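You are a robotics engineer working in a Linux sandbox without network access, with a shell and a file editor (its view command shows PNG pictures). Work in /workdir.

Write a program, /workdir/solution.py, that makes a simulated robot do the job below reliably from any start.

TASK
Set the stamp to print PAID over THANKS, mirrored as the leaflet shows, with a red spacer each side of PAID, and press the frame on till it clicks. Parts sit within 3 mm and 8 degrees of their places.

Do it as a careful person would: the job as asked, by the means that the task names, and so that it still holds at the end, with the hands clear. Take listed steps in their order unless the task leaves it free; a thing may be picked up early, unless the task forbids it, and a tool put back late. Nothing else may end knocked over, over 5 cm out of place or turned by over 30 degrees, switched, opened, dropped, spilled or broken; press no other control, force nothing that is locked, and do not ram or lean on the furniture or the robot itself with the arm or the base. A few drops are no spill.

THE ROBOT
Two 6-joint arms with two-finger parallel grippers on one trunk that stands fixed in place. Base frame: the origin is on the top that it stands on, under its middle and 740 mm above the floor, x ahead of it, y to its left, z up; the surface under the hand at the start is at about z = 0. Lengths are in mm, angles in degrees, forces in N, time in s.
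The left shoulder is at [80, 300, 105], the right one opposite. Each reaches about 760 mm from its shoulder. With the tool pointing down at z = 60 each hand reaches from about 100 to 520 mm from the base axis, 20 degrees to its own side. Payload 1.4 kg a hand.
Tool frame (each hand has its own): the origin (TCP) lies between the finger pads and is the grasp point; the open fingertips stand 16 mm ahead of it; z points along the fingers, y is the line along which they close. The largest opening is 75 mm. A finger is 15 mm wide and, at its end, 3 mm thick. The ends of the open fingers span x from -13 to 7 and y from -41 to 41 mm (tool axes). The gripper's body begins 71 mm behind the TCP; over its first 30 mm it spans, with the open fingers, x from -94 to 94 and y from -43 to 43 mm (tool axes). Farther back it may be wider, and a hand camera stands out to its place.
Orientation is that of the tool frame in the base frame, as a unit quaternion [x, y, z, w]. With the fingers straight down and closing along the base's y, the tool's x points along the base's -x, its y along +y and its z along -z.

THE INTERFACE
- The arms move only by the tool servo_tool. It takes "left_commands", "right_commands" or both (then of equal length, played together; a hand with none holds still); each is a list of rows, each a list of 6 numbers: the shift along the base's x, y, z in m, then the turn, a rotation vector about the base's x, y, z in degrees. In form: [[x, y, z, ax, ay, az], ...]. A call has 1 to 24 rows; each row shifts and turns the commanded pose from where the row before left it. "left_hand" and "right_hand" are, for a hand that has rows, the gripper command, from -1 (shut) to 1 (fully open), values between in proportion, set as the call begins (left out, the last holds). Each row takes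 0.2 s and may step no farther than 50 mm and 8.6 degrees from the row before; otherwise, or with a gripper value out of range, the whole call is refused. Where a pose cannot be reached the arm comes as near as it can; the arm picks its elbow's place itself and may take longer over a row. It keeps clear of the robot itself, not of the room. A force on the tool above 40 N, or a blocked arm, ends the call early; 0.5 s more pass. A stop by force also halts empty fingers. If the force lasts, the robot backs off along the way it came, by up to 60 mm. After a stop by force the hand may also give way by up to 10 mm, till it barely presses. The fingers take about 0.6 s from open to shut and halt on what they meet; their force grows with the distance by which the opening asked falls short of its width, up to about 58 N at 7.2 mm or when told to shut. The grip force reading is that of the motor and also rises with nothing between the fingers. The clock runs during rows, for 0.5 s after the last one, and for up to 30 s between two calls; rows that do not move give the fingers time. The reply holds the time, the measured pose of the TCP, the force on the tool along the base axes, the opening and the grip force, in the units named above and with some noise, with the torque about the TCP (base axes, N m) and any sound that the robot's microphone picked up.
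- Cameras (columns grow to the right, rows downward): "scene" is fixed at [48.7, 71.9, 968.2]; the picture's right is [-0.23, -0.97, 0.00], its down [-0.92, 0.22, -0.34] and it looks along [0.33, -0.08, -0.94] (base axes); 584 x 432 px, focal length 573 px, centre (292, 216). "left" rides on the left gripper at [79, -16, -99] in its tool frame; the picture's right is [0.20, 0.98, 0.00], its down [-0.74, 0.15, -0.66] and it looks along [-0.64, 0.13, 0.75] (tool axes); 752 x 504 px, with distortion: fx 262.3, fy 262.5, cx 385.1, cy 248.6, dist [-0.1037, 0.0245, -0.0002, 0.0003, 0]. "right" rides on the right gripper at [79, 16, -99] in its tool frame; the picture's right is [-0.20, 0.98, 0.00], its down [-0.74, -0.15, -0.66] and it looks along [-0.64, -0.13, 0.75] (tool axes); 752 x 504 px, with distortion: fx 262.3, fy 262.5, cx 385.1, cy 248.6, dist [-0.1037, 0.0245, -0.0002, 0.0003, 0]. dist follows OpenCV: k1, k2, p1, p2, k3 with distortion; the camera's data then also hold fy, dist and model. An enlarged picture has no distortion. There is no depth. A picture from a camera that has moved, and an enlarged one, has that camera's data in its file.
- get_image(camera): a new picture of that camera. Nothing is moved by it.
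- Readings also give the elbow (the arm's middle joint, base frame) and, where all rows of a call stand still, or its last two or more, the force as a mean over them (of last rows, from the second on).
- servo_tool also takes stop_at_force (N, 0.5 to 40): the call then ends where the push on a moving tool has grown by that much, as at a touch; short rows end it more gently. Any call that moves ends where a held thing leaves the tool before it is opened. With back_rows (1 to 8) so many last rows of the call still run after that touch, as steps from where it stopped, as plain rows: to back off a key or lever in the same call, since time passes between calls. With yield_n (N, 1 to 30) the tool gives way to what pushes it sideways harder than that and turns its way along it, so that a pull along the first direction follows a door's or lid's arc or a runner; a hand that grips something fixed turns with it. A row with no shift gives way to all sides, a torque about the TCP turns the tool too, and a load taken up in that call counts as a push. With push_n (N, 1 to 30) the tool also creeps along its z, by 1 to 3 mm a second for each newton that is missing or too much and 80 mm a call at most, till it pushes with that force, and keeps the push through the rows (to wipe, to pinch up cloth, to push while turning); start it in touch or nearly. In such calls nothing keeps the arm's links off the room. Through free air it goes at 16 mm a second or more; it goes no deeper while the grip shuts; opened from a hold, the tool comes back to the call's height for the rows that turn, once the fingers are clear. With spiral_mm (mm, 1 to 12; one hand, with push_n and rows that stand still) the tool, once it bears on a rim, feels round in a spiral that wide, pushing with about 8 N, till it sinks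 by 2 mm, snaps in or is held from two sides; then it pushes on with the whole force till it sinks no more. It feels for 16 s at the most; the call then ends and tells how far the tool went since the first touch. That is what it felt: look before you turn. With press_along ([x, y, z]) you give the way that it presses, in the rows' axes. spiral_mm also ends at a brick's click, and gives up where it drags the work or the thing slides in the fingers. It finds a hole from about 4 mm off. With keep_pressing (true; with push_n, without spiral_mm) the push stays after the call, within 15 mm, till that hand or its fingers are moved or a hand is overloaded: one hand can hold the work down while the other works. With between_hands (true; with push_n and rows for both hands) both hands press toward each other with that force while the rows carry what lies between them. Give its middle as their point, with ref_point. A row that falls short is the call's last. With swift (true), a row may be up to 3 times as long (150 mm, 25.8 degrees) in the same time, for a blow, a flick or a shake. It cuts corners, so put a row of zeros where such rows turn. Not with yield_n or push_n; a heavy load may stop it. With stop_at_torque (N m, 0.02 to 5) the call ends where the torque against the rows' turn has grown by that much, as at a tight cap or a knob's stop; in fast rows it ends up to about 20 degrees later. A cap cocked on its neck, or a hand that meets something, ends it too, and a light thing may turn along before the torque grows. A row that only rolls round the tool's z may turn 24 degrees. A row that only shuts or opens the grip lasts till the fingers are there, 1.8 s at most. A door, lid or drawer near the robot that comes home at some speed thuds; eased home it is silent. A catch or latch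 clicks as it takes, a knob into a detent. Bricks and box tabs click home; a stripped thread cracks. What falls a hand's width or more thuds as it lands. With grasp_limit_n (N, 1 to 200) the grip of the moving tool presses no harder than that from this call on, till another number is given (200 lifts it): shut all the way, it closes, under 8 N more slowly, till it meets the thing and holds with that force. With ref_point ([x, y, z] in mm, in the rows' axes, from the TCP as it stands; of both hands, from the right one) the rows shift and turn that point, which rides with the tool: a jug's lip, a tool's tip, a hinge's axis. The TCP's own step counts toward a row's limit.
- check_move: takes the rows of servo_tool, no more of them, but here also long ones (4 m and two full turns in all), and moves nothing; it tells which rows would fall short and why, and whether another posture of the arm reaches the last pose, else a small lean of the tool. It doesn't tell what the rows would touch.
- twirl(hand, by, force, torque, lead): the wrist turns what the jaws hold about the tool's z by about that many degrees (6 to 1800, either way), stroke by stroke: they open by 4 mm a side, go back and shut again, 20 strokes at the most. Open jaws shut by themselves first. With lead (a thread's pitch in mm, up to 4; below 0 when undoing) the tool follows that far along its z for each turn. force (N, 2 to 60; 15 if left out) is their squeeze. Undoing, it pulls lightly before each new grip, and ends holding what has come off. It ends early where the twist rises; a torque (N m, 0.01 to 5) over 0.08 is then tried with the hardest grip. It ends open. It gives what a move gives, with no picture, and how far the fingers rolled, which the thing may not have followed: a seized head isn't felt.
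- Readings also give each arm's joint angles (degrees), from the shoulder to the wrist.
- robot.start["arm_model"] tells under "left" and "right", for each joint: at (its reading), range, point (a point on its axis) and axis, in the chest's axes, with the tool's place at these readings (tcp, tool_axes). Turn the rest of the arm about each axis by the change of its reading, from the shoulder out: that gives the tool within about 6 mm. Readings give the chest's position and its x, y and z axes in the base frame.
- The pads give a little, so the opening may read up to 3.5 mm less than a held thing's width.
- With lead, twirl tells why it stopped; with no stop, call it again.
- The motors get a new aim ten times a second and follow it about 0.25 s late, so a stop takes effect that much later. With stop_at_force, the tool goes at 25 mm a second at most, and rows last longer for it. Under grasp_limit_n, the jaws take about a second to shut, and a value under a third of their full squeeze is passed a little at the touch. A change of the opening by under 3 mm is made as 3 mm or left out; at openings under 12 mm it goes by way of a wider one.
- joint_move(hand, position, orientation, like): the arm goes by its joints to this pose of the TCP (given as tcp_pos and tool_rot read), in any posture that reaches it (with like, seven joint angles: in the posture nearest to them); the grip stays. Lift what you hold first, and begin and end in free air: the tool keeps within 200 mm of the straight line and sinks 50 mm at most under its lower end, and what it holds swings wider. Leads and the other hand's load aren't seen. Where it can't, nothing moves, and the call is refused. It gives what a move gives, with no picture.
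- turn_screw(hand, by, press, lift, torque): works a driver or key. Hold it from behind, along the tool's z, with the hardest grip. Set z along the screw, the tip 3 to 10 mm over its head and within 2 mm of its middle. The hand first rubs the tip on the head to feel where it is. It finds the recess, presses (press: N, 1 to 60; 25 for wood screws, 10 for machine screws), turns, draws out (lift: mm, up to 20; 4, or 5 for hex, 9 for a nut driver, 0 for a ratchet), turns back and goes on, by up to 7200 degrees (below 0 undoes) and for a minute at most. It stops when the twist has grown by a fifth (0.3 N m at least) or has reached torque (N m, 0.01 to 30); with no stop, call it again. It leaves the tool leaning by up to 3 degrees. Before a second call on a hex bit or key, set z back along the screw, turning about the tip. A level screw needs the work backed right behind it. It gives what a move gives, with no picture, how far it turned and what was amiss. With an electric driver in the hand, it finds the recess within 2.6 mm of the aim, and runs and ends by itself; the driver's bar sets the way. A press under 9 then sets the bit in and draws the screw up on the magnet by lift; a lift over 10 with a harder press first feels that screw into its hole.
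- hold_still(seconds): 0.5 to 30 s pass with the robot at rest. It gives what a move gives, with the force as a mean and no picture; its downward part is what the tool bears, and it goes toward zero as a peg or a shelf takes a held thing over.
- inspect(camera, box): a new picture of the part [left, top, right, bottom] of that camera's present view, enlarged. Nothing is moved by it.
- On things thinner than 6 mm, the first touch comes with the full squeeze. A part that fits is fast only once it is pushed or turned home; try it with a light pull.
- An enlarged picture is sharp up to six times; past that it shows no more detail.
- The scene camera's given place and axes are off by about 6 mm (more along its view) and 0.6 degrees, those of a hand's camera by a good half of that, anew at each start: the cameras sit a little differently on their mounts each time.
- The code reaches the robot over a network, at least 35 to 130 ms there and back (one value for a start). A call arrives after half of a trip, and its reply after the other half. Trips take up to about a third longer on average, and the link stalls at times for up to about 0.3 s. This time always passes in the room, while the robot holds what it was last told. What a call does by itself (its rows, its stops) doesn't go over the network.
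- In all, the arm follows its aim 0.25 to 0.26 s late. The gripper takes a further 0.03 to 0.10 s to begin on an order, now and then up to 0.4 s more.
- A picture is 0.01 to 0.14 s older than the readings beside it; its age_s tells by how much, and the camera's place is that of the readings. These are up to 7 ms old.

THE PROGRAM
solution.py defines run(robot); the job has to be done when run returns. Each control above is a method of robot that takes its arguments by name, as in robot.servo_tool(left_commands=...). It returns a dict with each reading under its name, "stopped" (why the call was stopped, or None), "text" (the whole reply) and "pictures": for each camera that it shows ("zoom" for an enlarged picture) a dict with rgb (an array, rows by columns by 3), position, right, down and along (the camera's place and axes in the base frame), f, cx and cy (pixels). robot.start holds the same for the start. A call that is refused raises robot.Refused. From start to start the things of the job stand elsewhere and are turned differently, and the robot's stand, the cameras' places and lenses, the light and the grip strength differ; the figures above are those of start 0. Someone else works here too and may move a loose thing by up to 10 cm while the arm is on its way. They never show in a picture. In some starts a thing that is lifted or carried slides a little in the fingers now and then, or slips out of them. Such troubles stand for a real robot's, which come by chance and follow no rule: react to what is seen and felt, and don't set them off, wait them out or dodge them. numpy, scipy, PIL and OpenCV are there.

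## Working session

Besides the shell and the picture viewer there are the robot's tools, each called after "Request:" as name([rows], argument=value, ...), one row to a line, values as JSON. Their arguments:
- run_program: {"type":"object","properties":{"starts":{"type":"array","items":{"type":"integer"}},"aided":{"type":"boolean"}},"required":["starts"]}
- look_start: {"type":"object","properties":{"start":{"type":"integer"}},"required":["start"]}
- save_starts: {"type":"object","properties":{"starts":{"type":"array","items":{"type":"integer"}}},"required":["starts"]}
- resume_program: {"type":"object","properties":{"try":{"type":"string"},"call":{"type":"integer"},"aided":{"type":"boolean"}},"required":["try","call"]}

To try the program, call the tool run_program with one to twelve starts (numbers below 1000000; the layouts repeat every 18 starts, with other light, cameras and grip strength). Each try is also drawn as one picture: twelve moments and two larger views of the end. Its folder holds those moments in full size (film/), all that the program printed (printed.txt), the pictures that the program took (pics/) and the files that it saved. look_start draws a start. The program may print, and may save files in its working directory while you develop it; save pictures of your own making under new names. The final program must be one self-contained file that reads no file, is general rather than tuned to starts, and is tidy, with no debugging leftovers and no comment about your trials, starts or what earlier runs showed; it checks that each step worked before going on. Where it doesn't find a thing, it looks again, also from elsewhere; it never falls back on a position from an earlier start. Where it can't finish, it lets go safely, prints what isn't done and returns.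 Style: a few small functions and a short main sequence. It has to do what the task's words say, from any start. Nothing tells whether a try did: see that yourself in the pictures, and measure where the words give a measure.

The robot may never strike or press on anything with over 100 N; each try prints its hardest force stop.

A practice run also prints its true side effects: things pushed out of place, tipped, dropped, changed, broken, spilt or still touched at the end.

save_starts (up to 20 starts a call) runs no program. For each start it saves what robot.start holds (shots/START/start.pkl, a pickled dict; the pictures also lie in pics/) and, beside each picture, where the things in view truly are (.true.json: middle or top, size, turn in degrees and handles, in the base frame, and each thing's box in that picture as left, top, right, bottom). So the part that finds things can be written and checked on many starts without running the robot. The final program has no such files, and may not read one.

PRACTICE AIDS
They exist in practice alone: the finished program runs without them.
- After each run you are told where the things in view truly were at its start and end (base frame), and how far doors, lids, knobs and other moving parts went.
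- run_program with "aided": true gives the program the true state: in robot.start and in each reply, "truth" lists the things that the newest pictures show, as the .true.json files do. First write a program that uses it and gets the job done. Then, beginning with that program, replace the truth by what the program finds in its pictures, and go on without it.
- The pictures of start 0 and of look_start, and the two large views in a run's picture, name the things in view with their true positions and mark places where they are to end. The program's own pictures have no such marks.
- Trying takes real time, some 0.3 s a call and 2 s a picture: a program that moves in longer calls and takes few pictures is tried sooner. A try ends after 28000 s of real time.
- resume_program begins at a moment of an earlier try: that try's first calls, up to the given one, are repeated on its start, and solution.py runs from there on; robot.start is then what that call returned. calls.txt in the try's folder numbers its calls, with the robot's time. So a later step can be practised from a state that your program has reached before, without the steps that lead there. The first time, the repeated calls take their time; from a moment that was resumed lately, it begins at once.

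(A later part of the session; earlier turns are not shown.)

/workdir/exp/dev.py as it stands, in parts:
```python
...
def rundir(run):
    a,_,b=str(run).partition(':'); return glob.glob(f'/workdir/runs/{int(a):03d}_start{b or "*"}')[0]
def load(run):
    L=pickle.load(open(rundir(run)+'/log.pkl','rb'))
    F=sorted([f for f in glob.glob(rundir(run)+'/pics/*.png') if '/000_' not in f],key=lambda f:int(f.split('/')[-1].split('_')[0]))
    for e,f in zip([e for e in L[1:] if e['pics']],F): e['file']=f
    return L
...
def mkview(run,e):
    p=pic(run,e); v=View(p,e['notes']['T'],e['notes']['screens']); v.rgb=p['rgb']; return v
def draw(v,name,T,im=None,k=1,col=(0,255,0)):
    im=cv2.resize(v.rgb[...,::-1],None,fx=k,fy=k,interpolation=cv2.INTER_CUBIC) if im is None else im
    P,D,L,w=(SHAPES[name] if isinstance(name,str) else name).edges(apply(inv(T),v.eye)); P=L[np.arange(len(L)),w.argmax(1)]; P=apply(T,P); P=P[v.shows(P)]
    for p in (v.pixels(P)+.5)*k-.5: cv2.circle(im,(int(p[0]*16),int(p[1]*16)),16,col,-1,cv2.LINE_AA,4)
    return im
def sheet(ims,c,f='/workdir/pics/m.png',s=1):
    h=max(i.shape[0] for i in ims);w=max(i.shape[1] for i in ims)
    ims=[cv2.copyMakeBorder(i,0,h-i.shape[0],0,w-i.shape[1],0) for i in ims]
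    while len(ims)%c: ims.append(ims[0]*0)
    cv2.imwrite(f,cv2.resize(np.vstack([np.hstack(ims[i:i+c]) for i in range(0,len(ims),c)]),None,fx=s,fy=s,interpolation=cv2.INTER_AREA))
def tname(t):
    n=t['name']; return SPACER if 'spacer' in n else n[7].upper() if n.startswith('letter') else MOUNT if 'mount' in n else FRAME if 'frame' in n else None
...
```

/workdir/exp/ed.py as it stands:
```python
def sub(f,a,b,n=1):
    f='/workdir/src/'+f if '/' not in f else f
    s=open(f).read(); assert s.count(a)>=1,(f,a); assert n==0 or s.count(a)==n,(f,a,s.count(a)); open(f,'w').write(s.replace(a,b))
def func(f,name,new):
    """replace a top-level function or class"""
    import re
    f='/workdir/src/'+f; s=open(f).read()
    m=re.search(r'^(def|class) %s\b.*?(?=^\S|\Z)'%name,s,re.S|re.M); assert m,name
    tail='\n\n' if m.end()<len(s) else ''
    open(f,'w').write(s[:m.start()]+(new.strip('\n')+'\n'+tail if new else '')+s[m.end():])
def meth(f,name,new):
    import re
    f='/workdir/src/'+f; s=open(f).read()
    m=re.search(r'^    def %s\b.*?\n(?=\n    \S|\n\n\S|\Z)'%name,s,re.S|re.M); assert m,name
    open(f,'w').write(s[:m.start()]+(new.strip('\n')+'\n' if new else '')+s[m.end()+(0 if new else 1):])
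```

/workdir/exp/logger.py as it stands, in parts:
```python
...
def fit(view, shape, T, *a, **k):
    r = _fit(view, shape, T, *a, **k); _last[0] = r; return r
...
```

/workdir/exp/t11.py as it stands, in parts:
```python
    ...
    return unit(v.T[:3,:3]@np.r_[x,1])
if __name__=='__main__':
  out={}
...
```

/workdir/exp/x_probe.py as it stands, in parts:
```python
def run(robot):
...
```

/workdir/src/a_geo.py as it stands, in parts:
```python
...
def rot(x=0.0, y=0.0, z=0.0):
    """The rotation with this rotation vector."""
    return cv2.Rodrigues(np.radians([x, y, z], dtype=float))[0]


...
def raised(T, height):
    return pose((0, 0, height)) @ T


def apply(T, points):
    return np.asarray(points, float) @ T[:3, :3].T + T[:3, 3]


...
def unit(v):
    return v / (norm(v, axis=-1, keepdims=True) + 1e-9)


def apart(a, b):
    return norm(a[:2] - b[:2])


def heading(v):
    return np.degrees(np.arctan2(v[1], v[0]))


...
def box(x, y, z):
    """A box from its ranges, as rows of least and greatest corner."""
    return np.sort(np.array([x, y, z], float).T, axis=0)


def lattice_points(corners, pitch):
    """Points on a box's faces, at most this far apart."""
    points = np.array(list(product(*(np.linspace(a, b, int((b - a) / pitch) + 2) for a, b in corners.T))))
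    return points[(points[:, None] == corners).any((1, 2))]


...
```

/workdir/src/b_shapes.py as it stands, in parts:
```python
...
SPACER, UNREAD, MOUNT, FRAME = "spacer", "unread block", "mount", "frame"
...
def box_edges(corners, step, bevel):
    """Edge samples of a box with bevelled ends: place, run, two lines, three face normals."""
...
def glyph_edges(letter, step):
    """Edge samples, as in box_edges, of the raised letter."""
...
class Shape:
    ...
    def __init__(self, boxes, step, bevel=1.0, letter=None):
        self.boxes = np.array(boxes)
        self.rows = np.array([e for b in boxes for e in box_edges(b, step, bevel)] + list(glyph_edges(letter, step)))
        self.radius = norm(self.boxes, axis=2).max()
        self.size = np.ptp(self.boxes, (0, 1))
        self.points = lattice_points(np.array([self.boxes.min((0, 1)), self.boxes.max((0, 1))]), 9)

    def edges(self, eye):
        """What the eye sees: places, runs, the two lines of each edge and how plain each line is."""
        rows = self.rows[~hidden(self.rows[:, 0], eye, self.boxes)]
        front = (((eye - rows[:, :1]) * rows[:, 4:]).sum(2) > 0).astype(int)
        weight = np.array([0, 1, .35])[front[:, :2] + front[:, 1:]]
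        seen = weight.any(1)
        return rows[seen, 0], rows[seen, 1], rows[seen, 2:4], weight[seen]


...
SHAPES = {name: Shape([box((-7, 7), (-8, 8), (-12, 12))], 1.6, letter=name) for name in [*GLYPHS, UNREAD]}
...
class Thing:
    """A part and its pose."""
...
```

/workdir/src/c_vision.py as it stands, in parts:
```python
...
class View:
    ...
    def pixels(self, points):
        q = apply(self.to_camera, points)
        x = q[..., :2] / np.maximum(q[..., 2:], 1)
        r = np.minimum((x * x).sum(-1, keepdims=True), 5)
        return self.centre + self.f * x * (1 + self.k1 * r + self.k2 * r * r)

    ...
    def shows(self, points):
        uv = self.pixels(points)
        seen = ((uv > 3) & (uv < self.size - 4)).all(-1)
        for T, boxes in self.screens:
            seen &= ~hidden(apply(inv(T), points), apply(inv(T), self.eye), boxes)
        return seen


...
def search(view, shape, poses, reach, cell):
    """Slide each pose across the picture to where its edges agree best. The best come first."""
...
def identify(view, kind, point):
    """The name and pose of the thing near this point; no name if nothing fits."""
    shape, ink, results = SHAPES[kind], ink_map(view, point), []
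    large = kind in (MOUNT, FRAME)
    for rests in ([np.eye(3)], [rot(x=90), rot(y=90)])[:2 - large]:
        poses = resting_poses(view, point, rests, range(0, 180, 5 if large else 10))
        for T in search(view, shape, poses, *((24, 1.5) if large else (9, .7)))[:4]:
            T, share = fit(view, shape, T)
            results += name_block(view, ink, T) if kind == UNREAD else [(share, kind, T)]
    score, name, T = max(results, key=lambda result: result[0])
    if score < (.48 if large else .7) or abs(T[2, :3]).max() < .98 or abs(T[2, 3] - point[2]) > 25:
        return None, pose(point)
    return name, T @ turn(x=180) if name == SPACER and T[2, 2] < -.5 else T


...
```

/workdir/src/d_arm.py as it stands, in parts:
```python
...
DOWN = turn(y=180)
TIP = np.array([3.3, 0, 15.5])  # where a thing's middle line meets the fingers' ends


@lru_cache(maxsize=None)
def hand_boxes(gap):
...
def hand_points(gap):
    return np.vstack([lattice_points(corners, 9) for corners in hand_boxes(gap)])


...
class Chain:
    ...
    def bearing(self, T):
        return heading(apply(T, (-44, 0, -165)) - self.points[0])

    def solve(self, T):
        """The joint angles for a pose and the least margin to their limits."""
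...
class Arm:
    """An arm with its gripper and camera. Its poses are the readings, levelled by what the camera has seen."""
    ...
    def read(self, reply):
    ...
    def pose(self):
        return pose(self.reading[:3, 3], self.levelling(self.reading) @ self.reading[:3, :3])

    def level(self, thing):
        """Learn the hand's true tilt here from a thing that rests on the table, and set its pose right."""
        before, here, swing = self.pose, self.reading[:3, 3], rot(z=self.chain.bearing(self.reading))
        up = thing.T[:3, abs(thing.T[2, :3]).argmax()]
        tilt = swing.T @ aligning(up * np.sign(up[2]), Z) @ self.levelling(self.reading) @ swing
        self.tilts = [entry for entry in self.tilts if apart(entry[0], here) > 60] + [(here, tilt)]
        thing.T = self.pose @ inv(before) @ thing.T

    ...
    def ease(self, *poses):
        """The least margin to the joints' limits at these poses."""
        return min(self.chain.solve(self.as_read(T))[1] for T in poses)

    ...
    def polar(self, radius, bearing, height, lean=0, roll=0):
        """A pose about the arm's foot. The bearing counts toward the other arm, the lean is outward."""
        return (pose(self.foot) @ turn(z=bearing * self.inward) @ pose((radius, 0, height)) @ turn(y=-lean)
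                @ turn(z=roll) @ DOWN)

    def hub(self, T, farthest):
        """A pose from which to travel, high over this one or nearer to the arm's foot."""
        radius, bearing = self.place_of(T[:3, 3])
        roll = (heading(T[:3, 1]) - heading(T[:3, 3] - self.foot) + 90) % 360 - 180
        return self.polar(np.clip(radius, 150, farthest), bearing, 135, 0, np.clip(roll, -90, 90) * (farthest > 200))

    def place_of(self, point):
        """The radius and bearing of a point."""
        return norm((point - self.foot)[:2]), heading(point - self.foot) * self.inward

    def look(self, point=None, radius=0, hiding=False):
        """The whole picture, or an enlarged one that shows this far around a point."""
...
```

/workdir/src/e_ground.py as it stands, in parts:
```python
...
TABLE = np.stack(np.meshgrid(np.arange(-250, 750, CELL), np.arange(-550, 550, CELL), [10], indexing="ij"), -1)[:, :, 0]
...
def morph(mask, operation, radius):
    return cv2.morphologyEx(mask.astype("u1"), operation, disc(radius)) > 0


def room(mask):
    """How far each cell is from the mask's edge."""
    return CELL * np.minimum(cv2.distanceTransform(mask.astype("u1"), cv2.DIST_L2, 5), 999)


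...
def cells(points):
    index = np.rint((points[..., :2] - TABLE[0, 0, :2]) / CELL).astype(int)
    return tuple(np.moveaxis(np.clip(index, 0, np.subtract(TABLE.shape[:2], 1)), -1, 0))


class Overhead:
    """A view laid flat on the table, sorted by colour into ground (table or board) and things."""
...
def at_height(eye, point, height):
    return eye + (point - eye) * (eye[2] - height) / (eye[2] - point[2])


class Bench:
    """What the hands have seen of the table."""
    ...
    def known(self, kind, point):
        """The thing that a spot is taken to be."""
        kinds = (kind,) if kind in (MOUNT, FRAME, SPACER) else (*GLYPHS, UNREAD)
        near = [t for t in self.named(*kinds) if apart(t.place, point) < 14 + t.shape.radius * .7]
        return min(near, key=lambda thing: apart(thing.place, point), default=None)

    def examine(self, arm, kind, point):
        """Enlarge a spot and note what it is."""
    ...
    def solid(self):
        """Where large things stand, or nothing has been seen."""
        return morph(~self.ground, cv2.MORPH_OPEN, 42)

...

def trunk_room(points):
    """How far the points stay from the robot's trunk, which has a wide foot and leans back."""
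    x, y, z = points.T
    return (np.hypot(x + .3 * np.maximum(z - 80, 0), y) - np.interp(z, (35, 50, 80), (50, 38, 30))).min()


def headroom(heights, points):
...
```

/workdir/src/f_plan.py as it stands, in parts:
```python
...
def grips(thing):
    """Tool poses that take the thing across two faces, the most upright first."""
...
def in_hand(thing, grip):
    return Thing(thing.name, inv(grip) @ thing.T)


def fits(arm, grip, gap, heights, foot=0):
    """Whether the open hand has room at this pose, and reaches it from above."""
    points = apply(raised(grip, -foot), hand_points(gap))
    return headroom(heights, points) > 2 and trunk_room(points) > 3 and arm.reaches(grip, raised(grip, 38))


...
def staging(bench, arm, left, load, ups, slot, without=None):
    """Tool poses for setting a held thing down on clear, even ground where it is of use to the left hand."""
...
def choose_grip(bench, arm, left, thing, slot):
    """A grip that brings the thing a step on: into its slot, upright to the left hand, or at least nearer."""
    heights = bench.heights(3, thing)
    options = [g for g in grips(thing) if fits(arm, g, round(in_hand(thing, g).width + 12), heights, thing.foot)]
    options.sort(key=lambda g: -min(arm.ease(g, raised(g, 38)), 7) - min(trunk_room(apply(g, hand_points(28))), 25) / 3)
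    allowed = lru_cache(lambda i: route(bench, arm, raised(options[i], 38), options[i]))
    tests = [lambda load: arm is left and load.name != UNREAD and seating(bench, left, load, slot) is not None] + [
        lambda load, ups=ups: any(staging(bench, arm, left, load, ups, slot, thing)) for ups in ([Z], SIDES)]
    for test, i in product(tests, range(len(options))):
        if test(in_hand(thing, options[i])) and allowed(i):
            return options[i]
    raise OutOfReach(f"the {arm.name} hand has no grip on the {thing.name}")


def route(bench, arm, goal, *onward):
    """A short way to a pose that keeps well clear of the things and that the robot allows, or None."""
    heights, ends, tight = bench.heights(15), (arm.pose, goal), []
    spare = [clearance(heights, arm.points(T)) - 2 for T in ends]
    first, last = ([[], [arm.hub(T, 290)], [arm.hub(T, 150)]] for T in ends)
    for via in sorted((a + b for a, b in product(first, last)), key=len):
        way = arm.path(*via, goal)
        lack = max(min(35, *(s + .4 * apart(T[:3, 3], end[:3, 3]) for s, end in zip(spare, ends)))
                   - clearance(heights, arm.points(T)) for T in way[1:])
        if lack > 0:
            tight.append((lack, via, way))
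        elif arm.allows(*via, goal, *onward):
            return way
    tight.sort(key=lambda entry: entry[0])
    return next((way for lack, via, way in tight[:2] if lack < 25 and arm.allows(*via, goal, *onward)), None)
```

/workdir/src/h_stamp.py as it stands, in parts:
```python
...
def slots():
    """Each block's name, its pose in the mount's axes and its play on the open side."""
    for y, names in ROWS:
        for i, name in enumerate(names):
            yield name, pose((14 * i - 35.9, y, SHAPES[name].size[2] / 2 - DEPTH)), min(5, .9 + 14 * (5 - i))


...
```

View /workdir/pics/m.png

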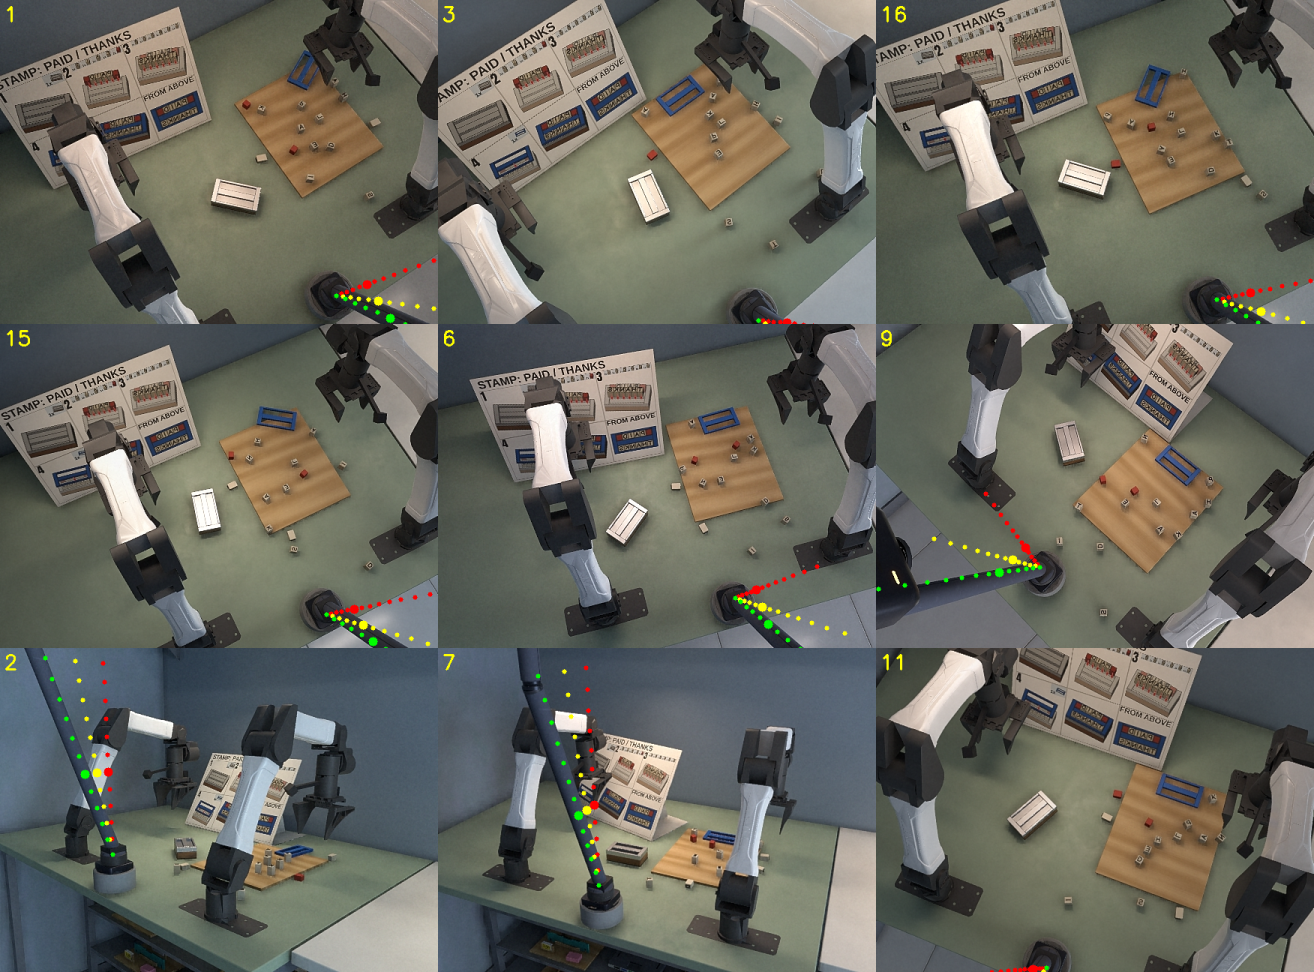

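```bash
cd /workdir/exp; cat > st.py <<'E'
from dev import *
class Fake:
    def __init__(s,start): s.start=start
    def check_move(s,**k): return {'text':'ok'}
def restore(run,i=0):
    L=load(run); st=[e['notes']['state'] for e in L if 'state' in e.get('notes',{})][i]
    start=pickle.load(open(f'/workdir/shots/{int(run.split(":")[1])%18}/start.pkl','rb')); r=Fake(start)
    arms={n:Arm(r,n) for n in ('left','right')}
    for n,(tilts,j,rdg,gap) in st['arms'].items(): a=arms[n]; a.tilts,a.joints,a.reading,a.gap=tilts,j,rdg,gap
    b=Bench(); b.things=[Thing(n,T) for n,T in st['things']]; sh=TABLE.shape[:2]
    b.ground=np.unpackbits(st['ground'])[:sh[0]*sh[1]].reshape(sh)>0; b.step=np.unpackbits(st['step'])[:sh[0]*sh[1]].reshape(sh)>0
    return b,arms,st
def picture(b,extra=()):
    h=b.heights(16); free=room(~b.step&~b.solid()&(h==0)); im=np.zeros(h.shape+(3,),'u1'); im[b.ground]=(90,90,90); im[b.solid()]=(60,0,60); im[h>0]+=np.array((0,0,120),'u1'); im[b.step]=(0,255,255); im[free>22]=(0,160,0)
    for p in extra: im[cells(p)]=255
    im=cv2.resize(im[::-1,::-1],None,fx=2,fy=2,interpolation=0); H,W=h.shape
    for t in b.things:
        i,j=cells(t.place); cv2.putText(im,str(t.name)[:2],(int(2*(W-j))-8,int(2*(H-i))+5),0,.5,(255,255,255),1)
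    return im[300:900,250:1050]
if __name__=='__main__':
    b,arms,st=restore(sys.argv[1]); thing=b.things[st['thing']]; arm=arms[st['arm']]; left=arms['left']
    heights=b.heights(3,thing)
    op=[g for g in grips(thing) if fits(arm,g,28,heights,thing.foot)]; print(len(op))
    for g in op[:3]: print(len(list(staging(b,arm,left,in_hand(thing,g),[Z],st['slot'],thing))))
    cv2.imwrite('/workdir/pics/m.png',picture(b))
E
python st.py 17:1
```

```text
1
106
```

View /workdir/pics/m.png

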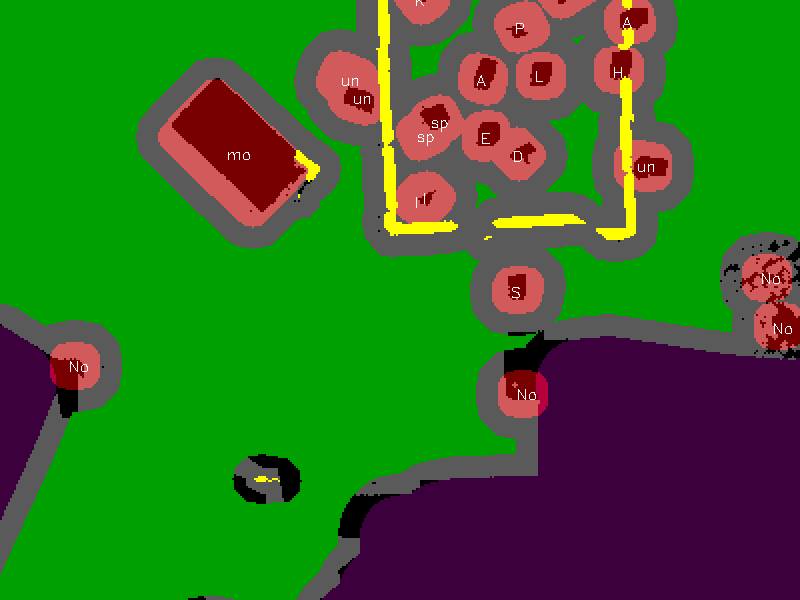

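```bash
cd /workdir/exp; cat > t3.py <<'E'
from dev import *
import copy
def joined(parts):
    s=copy.copy(SHAPES[MOUNT])
    s.rows=np.vstack([s.rows]+[p.shape.rows+np.outer([1,0,1,1,0,0,0],p.place) for p in parts])
    s.boxes=np.vstack([s.boxes]+[p.shape.boxes+p.place for p in parts]); return s
S=list(slots()); ims=[]
for run,n,k in (('17:9',363,4),('17:2',1354,11)):
    L=load(run); e=L[n]; v=mkview(run,e); T0,s0=[val for kk,val in e['notes'].items() if kk.startswith('fitmount')][0]
    sh=joined([Thing(nm,sl@pose((.3,0,0))) for nm,sl,_ in S[:k]]); T=search(v,sh,[T0],6,1)[0]; T,s=fit(v,sh,T); print(s)
    im=draw(v,sh,T,k=1.8); c=v.pixels(T[:3,3])*1.8; x=int(max(c[0]-330,0)); ims.append(im[:,x:x+660])
sheet(ims,2)
E
python t3.py
```

```text
0.6466379612342931
0.7088961878950387
```

View /workdir/pics/m.png

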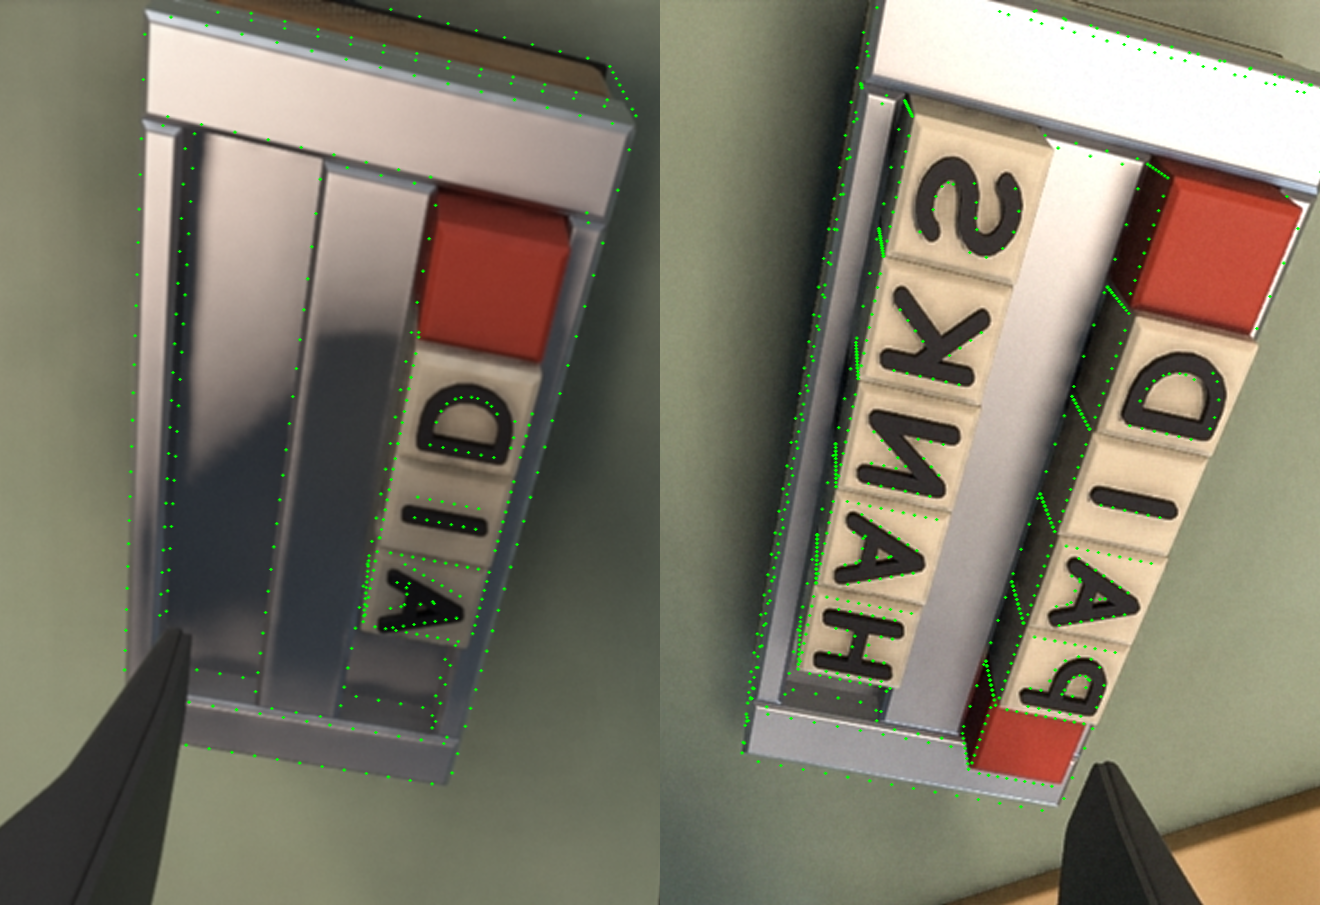

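```bash
cd /workdir/exp; sed -i 's/v=mkview(run,e); T0/v=mkview(run,e); v.screens=v.screens[:1]; T0/' t3.py; python t3.py
```

```text
0.6665970710439392
0.6709306311277713
```

View /workdir/pics/m.png

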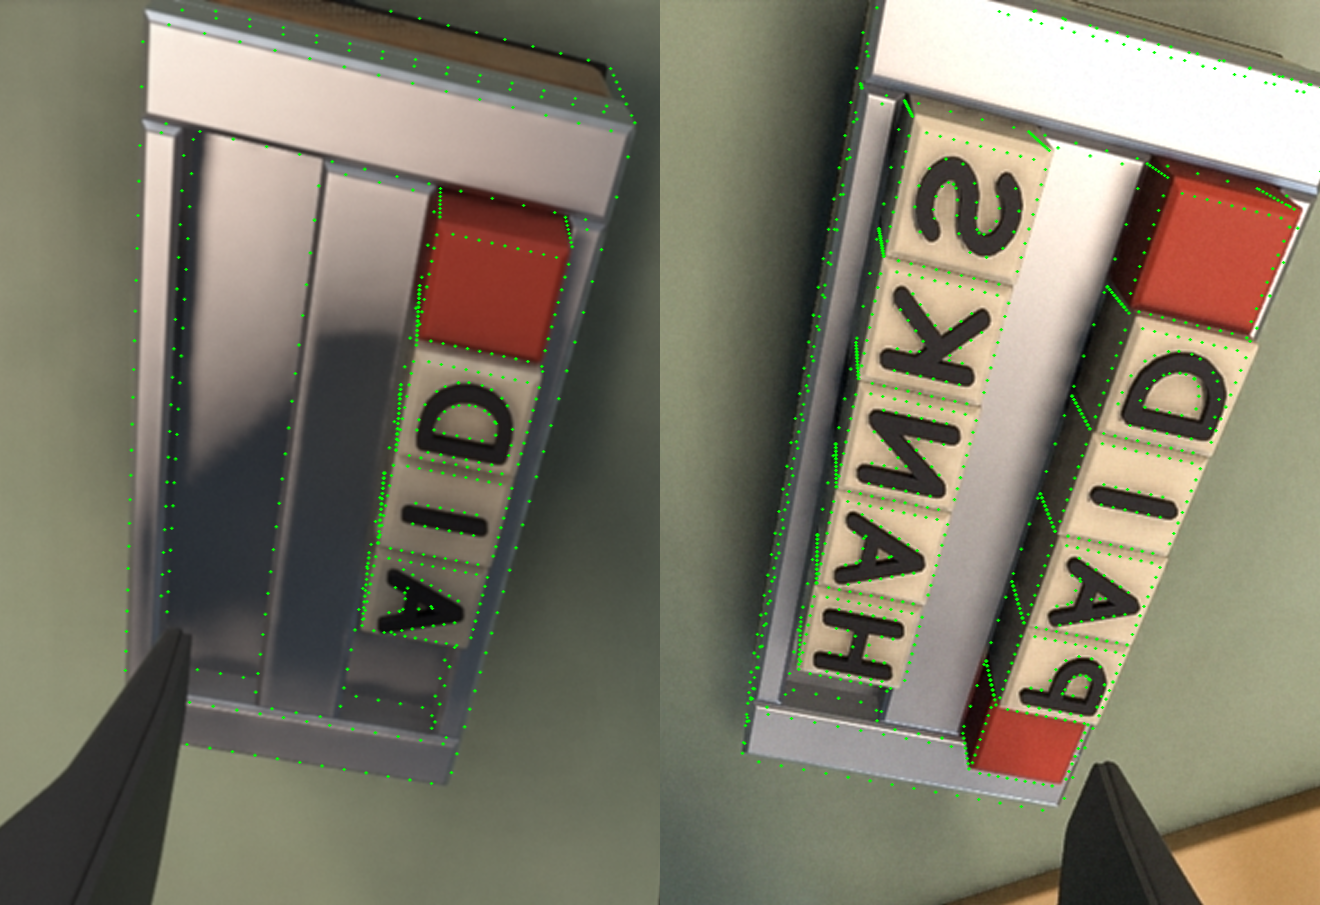

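```bash
cd /workdir/exp; cat ed.py; python - <<'E'
from dev import *
# force at the end of free descents above the mount
for r in ('17:9','17:2','17:5','17:7','17:3'):
    L=load(r); f=[]
    for line in open(rundir(r)+'/dbg.txt'):
        w=line.split()
        if len(w)>1 and w[1]=='hover': f.append(L[int(w[0])-1]['left_ft_force'][2])
    print(r,np.array(f[:16]))
E
```

```text
def sub(f,a,b,n=1):
    f='/workdir/src/'+f if '/' not in f else f
    s=open(f).read(); assert s.count(a)>=1,(f,a); assert n==0 or s.count(a)==n,(f,a,s.count(a)); open(f,'w').write(s.replace(a,b))
def func(f,name,new):
    """replace a top-level function or class"""
    import re
    f='/workdir/src/'+f; s=open(f).read()
    m=re.search(r'^(def|class) %s\b.*?(?=^\S|\Z)'%name,s,re.S|re.M); assert m,name
    tail='\n\n' if m.end()<len(s) else ''
    open(f,'w').write(s[:m.start()]+(new.strip('\n')+'\n'+tail if new else '')+s[m.end():])
def meth(f,name,new):
    import re
    f='/workdir/src/'+f; s=open(f).read()
    m=re.search(r'^    def %s\b.*?\n(?=\n    \S|\n\n\S|\Z)'%name,s,re.S|re.M); assert m,name
    open(f,'w').write(s[:m.start()]+(new.strip('\n')+'\n' if new else '')+s[m.end()+(0 if new else 1):])
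17:9 [ 0.2  1.3  0.5  1.5  0.6  0.7 -1.  -0.7  0.5 -1.6 -0.1  0.3  0.3 -0.7 -0.3  0.9]
17:2 [ 0.6  1.   0.4  0.  -0.8  0.2 -1.5 -0.5  0.7  1.5  0.1  0.3  0.5  6.3  1.3 -0.2]
17:5 [ 0.6  0.1  0.4  0.7 -0.9  1.6  2.1  0.2]
17:7 [-1.6  0.2  0.8 -0.8  0.3 -0.2  1.8 -2. ]
17:3 [1.1]
```

```bash
cd /workdir; cp -r src /tmp/src_017; cd exp; cat > e1.py <<'E'
from ed import *
sub('b_shapes.py','''        self.boxes = np.array(boxes)
        self.rows = np.array([e for b in boxes for e in box_edges(b, step, bevel)] + list(glyph_edges(letter, step)))
''','''        self.boxes = self.own_boxes = np.array(boxes)
        self.rows = self.own_rows = np.array([*(e for b in boxes for e in box_edges(b, step, bevel)), *glyph_edges(letter, step)])
''')
sub('b_shapes.py','''    def edges(self, eye):''','''    def fill(self, parts):
        """From now on it looks as it does with these parts in it."""
        self.boxes = np.vstack([self.own_boxes] + [p.shape.boxes + p.place for p in parts])
        self.rows = np.vstack([self.own_rows] + [p.shape.rows + np.outer([1, 0, 1, 1, 0, 0, 0], p.place) for p in parts])

    def edges(self, eye):''')
sub('c_vision.py','range(0, 180, 5 if large else 10)','range(0, 360 if kind == MOUNT else 180, 5 if large else 10)')
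sub('d_arm.py','''TIP = np.array([3.3, 0, 15.5])  # where a thing's middle line meets the fingers' ends
''','''TIP = np.array([3.3, 0, 15.5])  # where a thing's middle line meets the fingers' ends
WRIST = (-44, 0, -165)
FOREARM = lattice_points(box((-150, 70), (-38, 38), (0, 100)), 20)  # from the wrist, x outward
''')
sub('d_arm.py','apply(T, (-44, 0, -165))','apply(T, WRIST)')
meth('d_arm.py','points','''
    def points(self, T, gap=None):
        """Points of the forearm and the hand at this pose: with its load, or open this wide."""
        held = [self.load.points] if self.load and gap is None else []
        return np.vstack([apply(pose(apply(T, WRIST), rot(z=self.chain.bearing(T))), FOREARM),
                          apply(T, np.vstack([hand_points(round(gap or self.gap))] + held))])
''')
meth('d_arm.py','hub','''
    def hubs(self, T):
        """Poses from which to travel: high over this one, and drawn in toward the arm's foot."""
        radius, bearing = self.place_of(T[:3, 3])
        roll = (heading(T[:3, 1]) - heading(T[:3, 3] - self.foot) + 90) % 360 - 180
        return self.polar(np.clip(radius, 150, 290), bearing, 135, 0, np.clip(roll, -90, 90)), self.polar(165, bearing, 125, 18)
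''')
sub('f_plan.py','first, last = ([[], [arm.hub(T, 290)], [arm.hub(T, 150)]] for T in ends)','first, last = ([[], *([hub] for hub in arm.hubs(T))] for T in ends)')
sub('f_plan.py','points = apply(raised(grip, -foot), hand_points(gap))','points = arm.points(raised(grip, -foot), gap)')
sub('f_plan.py','trunk_room(apply(g, hand_points(28)))','trunk_room(arm.points(g, 28))')
func('e_ground.py','trunk_room','''
def trunk_room(points):
    """How far the points stay from the robot's trunk, which has a wide foot and reaches back as it rises."""
    x, y, z = points.T
    return (np.hypot(x - np.clip(x, -.33 * np.maximum(z - 80, 0), 0), y) - np.interp(z, (35, 50, 80), (50, 38, 30))).min()
''')
meth('e_ground.py','scan','''
    def register(self, flat, spots):
        """Shift the things in view together onto their spots: each arm's readings err in a way of their own."""
        things = [t for t in self.things if flat.steep[cells(t.place)] > .55]
        shifts = [(point - t.place)[:2] for t in things for kind, point in spots
                  if t.name and kind_of(t.name) == kind and apart(point, t.place) < 35]
        if shifts:
            agree = norm(np.array(shifts)[:, None] - shifts, axis=2) < 7
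            best = (agree.sum(1) - norm(shifts, axis=1) / 40).argmax()
            for thing in things * int(agree[best].sum() > 2):
                thing.T = pose([*np.mean(shifts, 0, where=agree[best][:, None]), 0]) @ thing.T

    def scan(self, arm, near=None):
        """Bring up to date what the hand's camera shows. Gives the thing nearest to the point, looked at closely."""
        view = arm.look(hiding=True)
        flat = Overhead(view)
        spots = sorted(flat.spots(), key=lambda spot: 0 if near is None else apart(spot[1], near))
        first = self.examine(arm, *spots[0]) if spots else None
        if first:
            arm.level(first)
        flat = Overhead(arm.view(view.picture, hiding=True))
        better = flat.seen & (flat.steep > np.minimum(self.steep, .8))
        self.steep[better], self.ground[better], self.step[better] = flat.steep[better], flat.ground[better], flat.step[better]
        bare, found = room(flat.ground & (flat.steep > .6)) > 20, [first]
        for kind, point in flat.spots():
            thing = self.known(kind, point)
            if thing is None or thing not in found and thing.name == UNREAD and thing.upright:
                thing = self.examine(arm, kind, point)
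            elif thing not in found and kind not in (MOUNT, FRAME) and flat.steep[cells(point)] > .75:
                thing.T[:3, 3] = at_height(flat.eye, point, thing.place[2])
            found.append(thing)
        self.things = [t for t in self.things if t in found or t.name == MOUNT or not bare[cells(t.place)]]
        return first
''')
E
echo
```

```text
(no output)
```

```bash
cd /workdir/exp; python - <<'E'
s=open('e1.py').read(); s=s[:s.index("meth('e_ground.py','scan'")]
s+='''
meth('e_ground.py','scan',"""
    def register(self, flat, spots):
        \\"\\"\\"Shift the things in view together onto their spots, for each arm's readings err in a way of their own.\\"\\"\\"
        things = [t for t in self.things if t.name != MOUNT and flat.steep[cells(t.place)] > .55]
        shifts = np.array([(point - t.place) * (1, 1, 0) for t in things for _, point in spots if apart(point, t.place) < 35])
        agreeing = max((shifts[norm(shifts - shift, axis=1) < 7] for shift in sorted(shifts, key=norm)), key=len, default=[])
        for thing in things if len(agreeing) > 2 else []:
            thing.T = pose(agreeing.mean(0)) @ thing.T

    def scan(self, arm, near=None):
        \\"\\"\\"Bring up to date what the hand's camera shows. Gives the thing nearest to the point, looked at closely.\\"\\"\\"
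        view = arm.look(hiding=True)
        flat = Overhead(view)
        spots = sorted(flat.spots(), key=lambda spot: 0 if near is None else apart(spot[1], near))
        self.register(flat, spots)
        first = self.examine(arm, *spots[0]) if spots else None
        if first:
            arm.level(first)
        flat = Overhead(arm.view(view.picture, hiding=True))
        better = flat.seen & (flat.steep > np.minimum(self.steep, .8))
        self.steep[better], self.ground[better], self.step[better] = flat.steep[better], flat.ground[better], flat.step[better]
        bare, found = room(flat.ground & (flat.steep > .6)) > 20, [first]
        for kind, point in flat.spots():
            thing = self.known(kind, point)
            if thing is None or thing not in found and thing.name == UNREAD and thing.upright:
                thing = self.examine(arm, kind, point)
            elif thing not in found and kind not in (MOUNT, FRAME) and flat.steep[cells(point)] > .75:
                thing.T[:3, 3] = at_height(flat.eye, point, thing.place[2])
            found.append(thing)
        self.things = [t for t in self.things if t in found or t.name == MOUNT or not (
            bare[cells(t.place)] or any(f.name == t.name and apart(f.place, t.place) < 40 for f in filter(None, found)))]
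        return first
""")
'''
open('e1.py','w').write(s)
E
python e1.py; cat > cover.py <<'E'
from dev import *
from st import Fake
import st as S_
start=pickle.load(open('/workdir/shots/0/start.pkl','rb')); r=Fake(start); arms={n:Arm(r,n) for n in ('left','right')}
exec(open('/workdir/exp/cover_set.py').read())
best=np.zeros(TABLE.shape[:2])
for n,a in arms.items():
    a.gap=75
    for rad,b,lean in SURVEY[n]:
        T=a.polar(rad,b,110,lean); a.reading=T; v=a.view(start['pictures'][n])
        rays=unit(TABLE-v.eye); seen=(-rays[...,2]>.6)&(rays@v.T[:3,2]>.45); seen[seen]=v.shows(TABLE[seen]); seen=morph(seen,cv2.MORPH_ERODE,20)
        best=np.maximum(best,seen*-rays[...,2]); print(n,rad,b,lean,'trunk %.0f'%trunk_room(a.points(T)),'ease %.0f'%a.ease(T),'cam r %.0f z %.0f'%(a.place_of(v.eye)[0],v.eye[2]),a.chain.solve(T)[0].round())
im=cv2.applyColorMap((np.clip((best-.5)*2,0,1)*255).astype('u1'),cv2.COLORMAP_VIRIDIS); im=cv2.resize(im[::-1,::-1],None,fx=2,fy=2,interpolation=0); H,W=best.shape
def px(p): i,j=cells(np.array(p,float)); return int(2*(W-j)),int(2*(H-i))
bad=[]
for s in range(18):
    for f in glob.glob(f'/workdir/shots/{s}/pics/*scene*.true.json')+glob.glob(f'/workdir/shots/{s}/pics/*left*.true.json')+glob.glob(f'/workdir/shots/{s}/pics/*right*.true.json'):
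        for t in json.load(open(f)):
            if tname(t) and 'centre' in t:
                cv2.circle(im,px(t['centre']),3,(0,0,255),-1)
                if best[cells(np.array(t['centre']))]<.68: bad.append((s,tname(t),tuple(t['centre'][:2]),round(best[cells(np.array(t['centre']))],2)))
print(sorted(set(bad)))
for p in ((0,0),(60,300),(60,-300)): cv2.circle(im,px(p),50,(255,255,255),1)
cv2.imwrite('/workdir/pics/m.png',im[100:950,100:1050])
E
cat > cover_set.py <<'E'
SURVEY = {
    "left": ((300, 0, 0), (300, 33, 0), (300, 62, 0), (170, 85, 18), (170, 128, 18), (150, 45, 0), (170, 0, 0)),
    "right": ((300, 0, 0), (300, 25, 0), (300, 50, 0), (420, 28, 12), (420, 5, 12), (175, -5, -15), (160, 55, -15), (135, 105, 3)),
}
E
python cover.py
```

```text
left 300 0 0 trunk 335 ease 14 cam r 222 z 210 [ 0. 16. 90. 74. 90.  0.]
left 300 33 0 trunk 229 ease 14 cam r 222 z 210 [33. 16. 90. 74. 90.  0.]
left 300 62 0 trunk 112 ease 14 cam r 222 z 210 [62. 16. 90. 74. 90.  0.]
left 170 85 18 trunk 32 ease 25 cam r 66 z 181 [ 85. -30. 130.  63.  90.   0.]
left 170 128 18 trunk 46 ease 25 cam r 66 z 181 [128. -30. 130.  63.  90.   0.]
left 150 45 0 trunk 162 ease 13 cam r 73 z 210 [ 45. -17. 123.  75.  90.   0.]
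left 170 0 0 trunk 260 ease 15 cam r 93 z 210 [  0. -13. 119.  73.  90.   0.]
right 300 0 0 trunk 335 ease 14 cam r 221 z 210 [ 0. 16. 90. 74. 90.  0.]
right 300 25 0 trunk 256 ease 14 cam r 221 z 210 [25. 16. 90. 74. 90.  0.]
right 300 50 0 trunk 171 ease 14 cam r 221 z 210 [50. 16. 90. 74. 90.  0.]
right 420 28 12 trunk 288 ease 18 cam r 322 z 191 [28. 33. 65. 70. 90.  0.]
right 420 5 12 trunk 380 ease 18 cam r 322 z 191 [ 5. 33. 65. 70. 90.  0.]
right 175 -5 -15 trunk 290 ease 5 cam r 125 z 227 [ -5.   2. 110.  83.  90.   0.]
right 160 55 -15 trunk 129 ease 5 cam r 110 z 227 [ 55.  -1. 113.  83.  90.   0.]
right 135 105 3 trunk 35 ease 14 cam r 53 z 205 [105. -24. 126.  74.  90.   0.]Traceback (most recent call last):
  File "/workdir/exp/cover.py", line 19, in <module>
    if tname(t) and 'centre' in t:
       ~~~~~^^^
  File "/workdir/exp/dev.py", line 29, in tname
    n=t['name']; return SPACER if 'spacer' in n else n[7].upper() if n.startswith('letter') else MOUNT if 'mount' in n else FRAME if 'frame' in n else None
      ~^^^^^^^^
TypeError: string indices must be integers, not 'str'
```

View /workdir/pics/m.png

```text
The path /workdir/pics/m.png does not exist. Please provide a valid path.
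```

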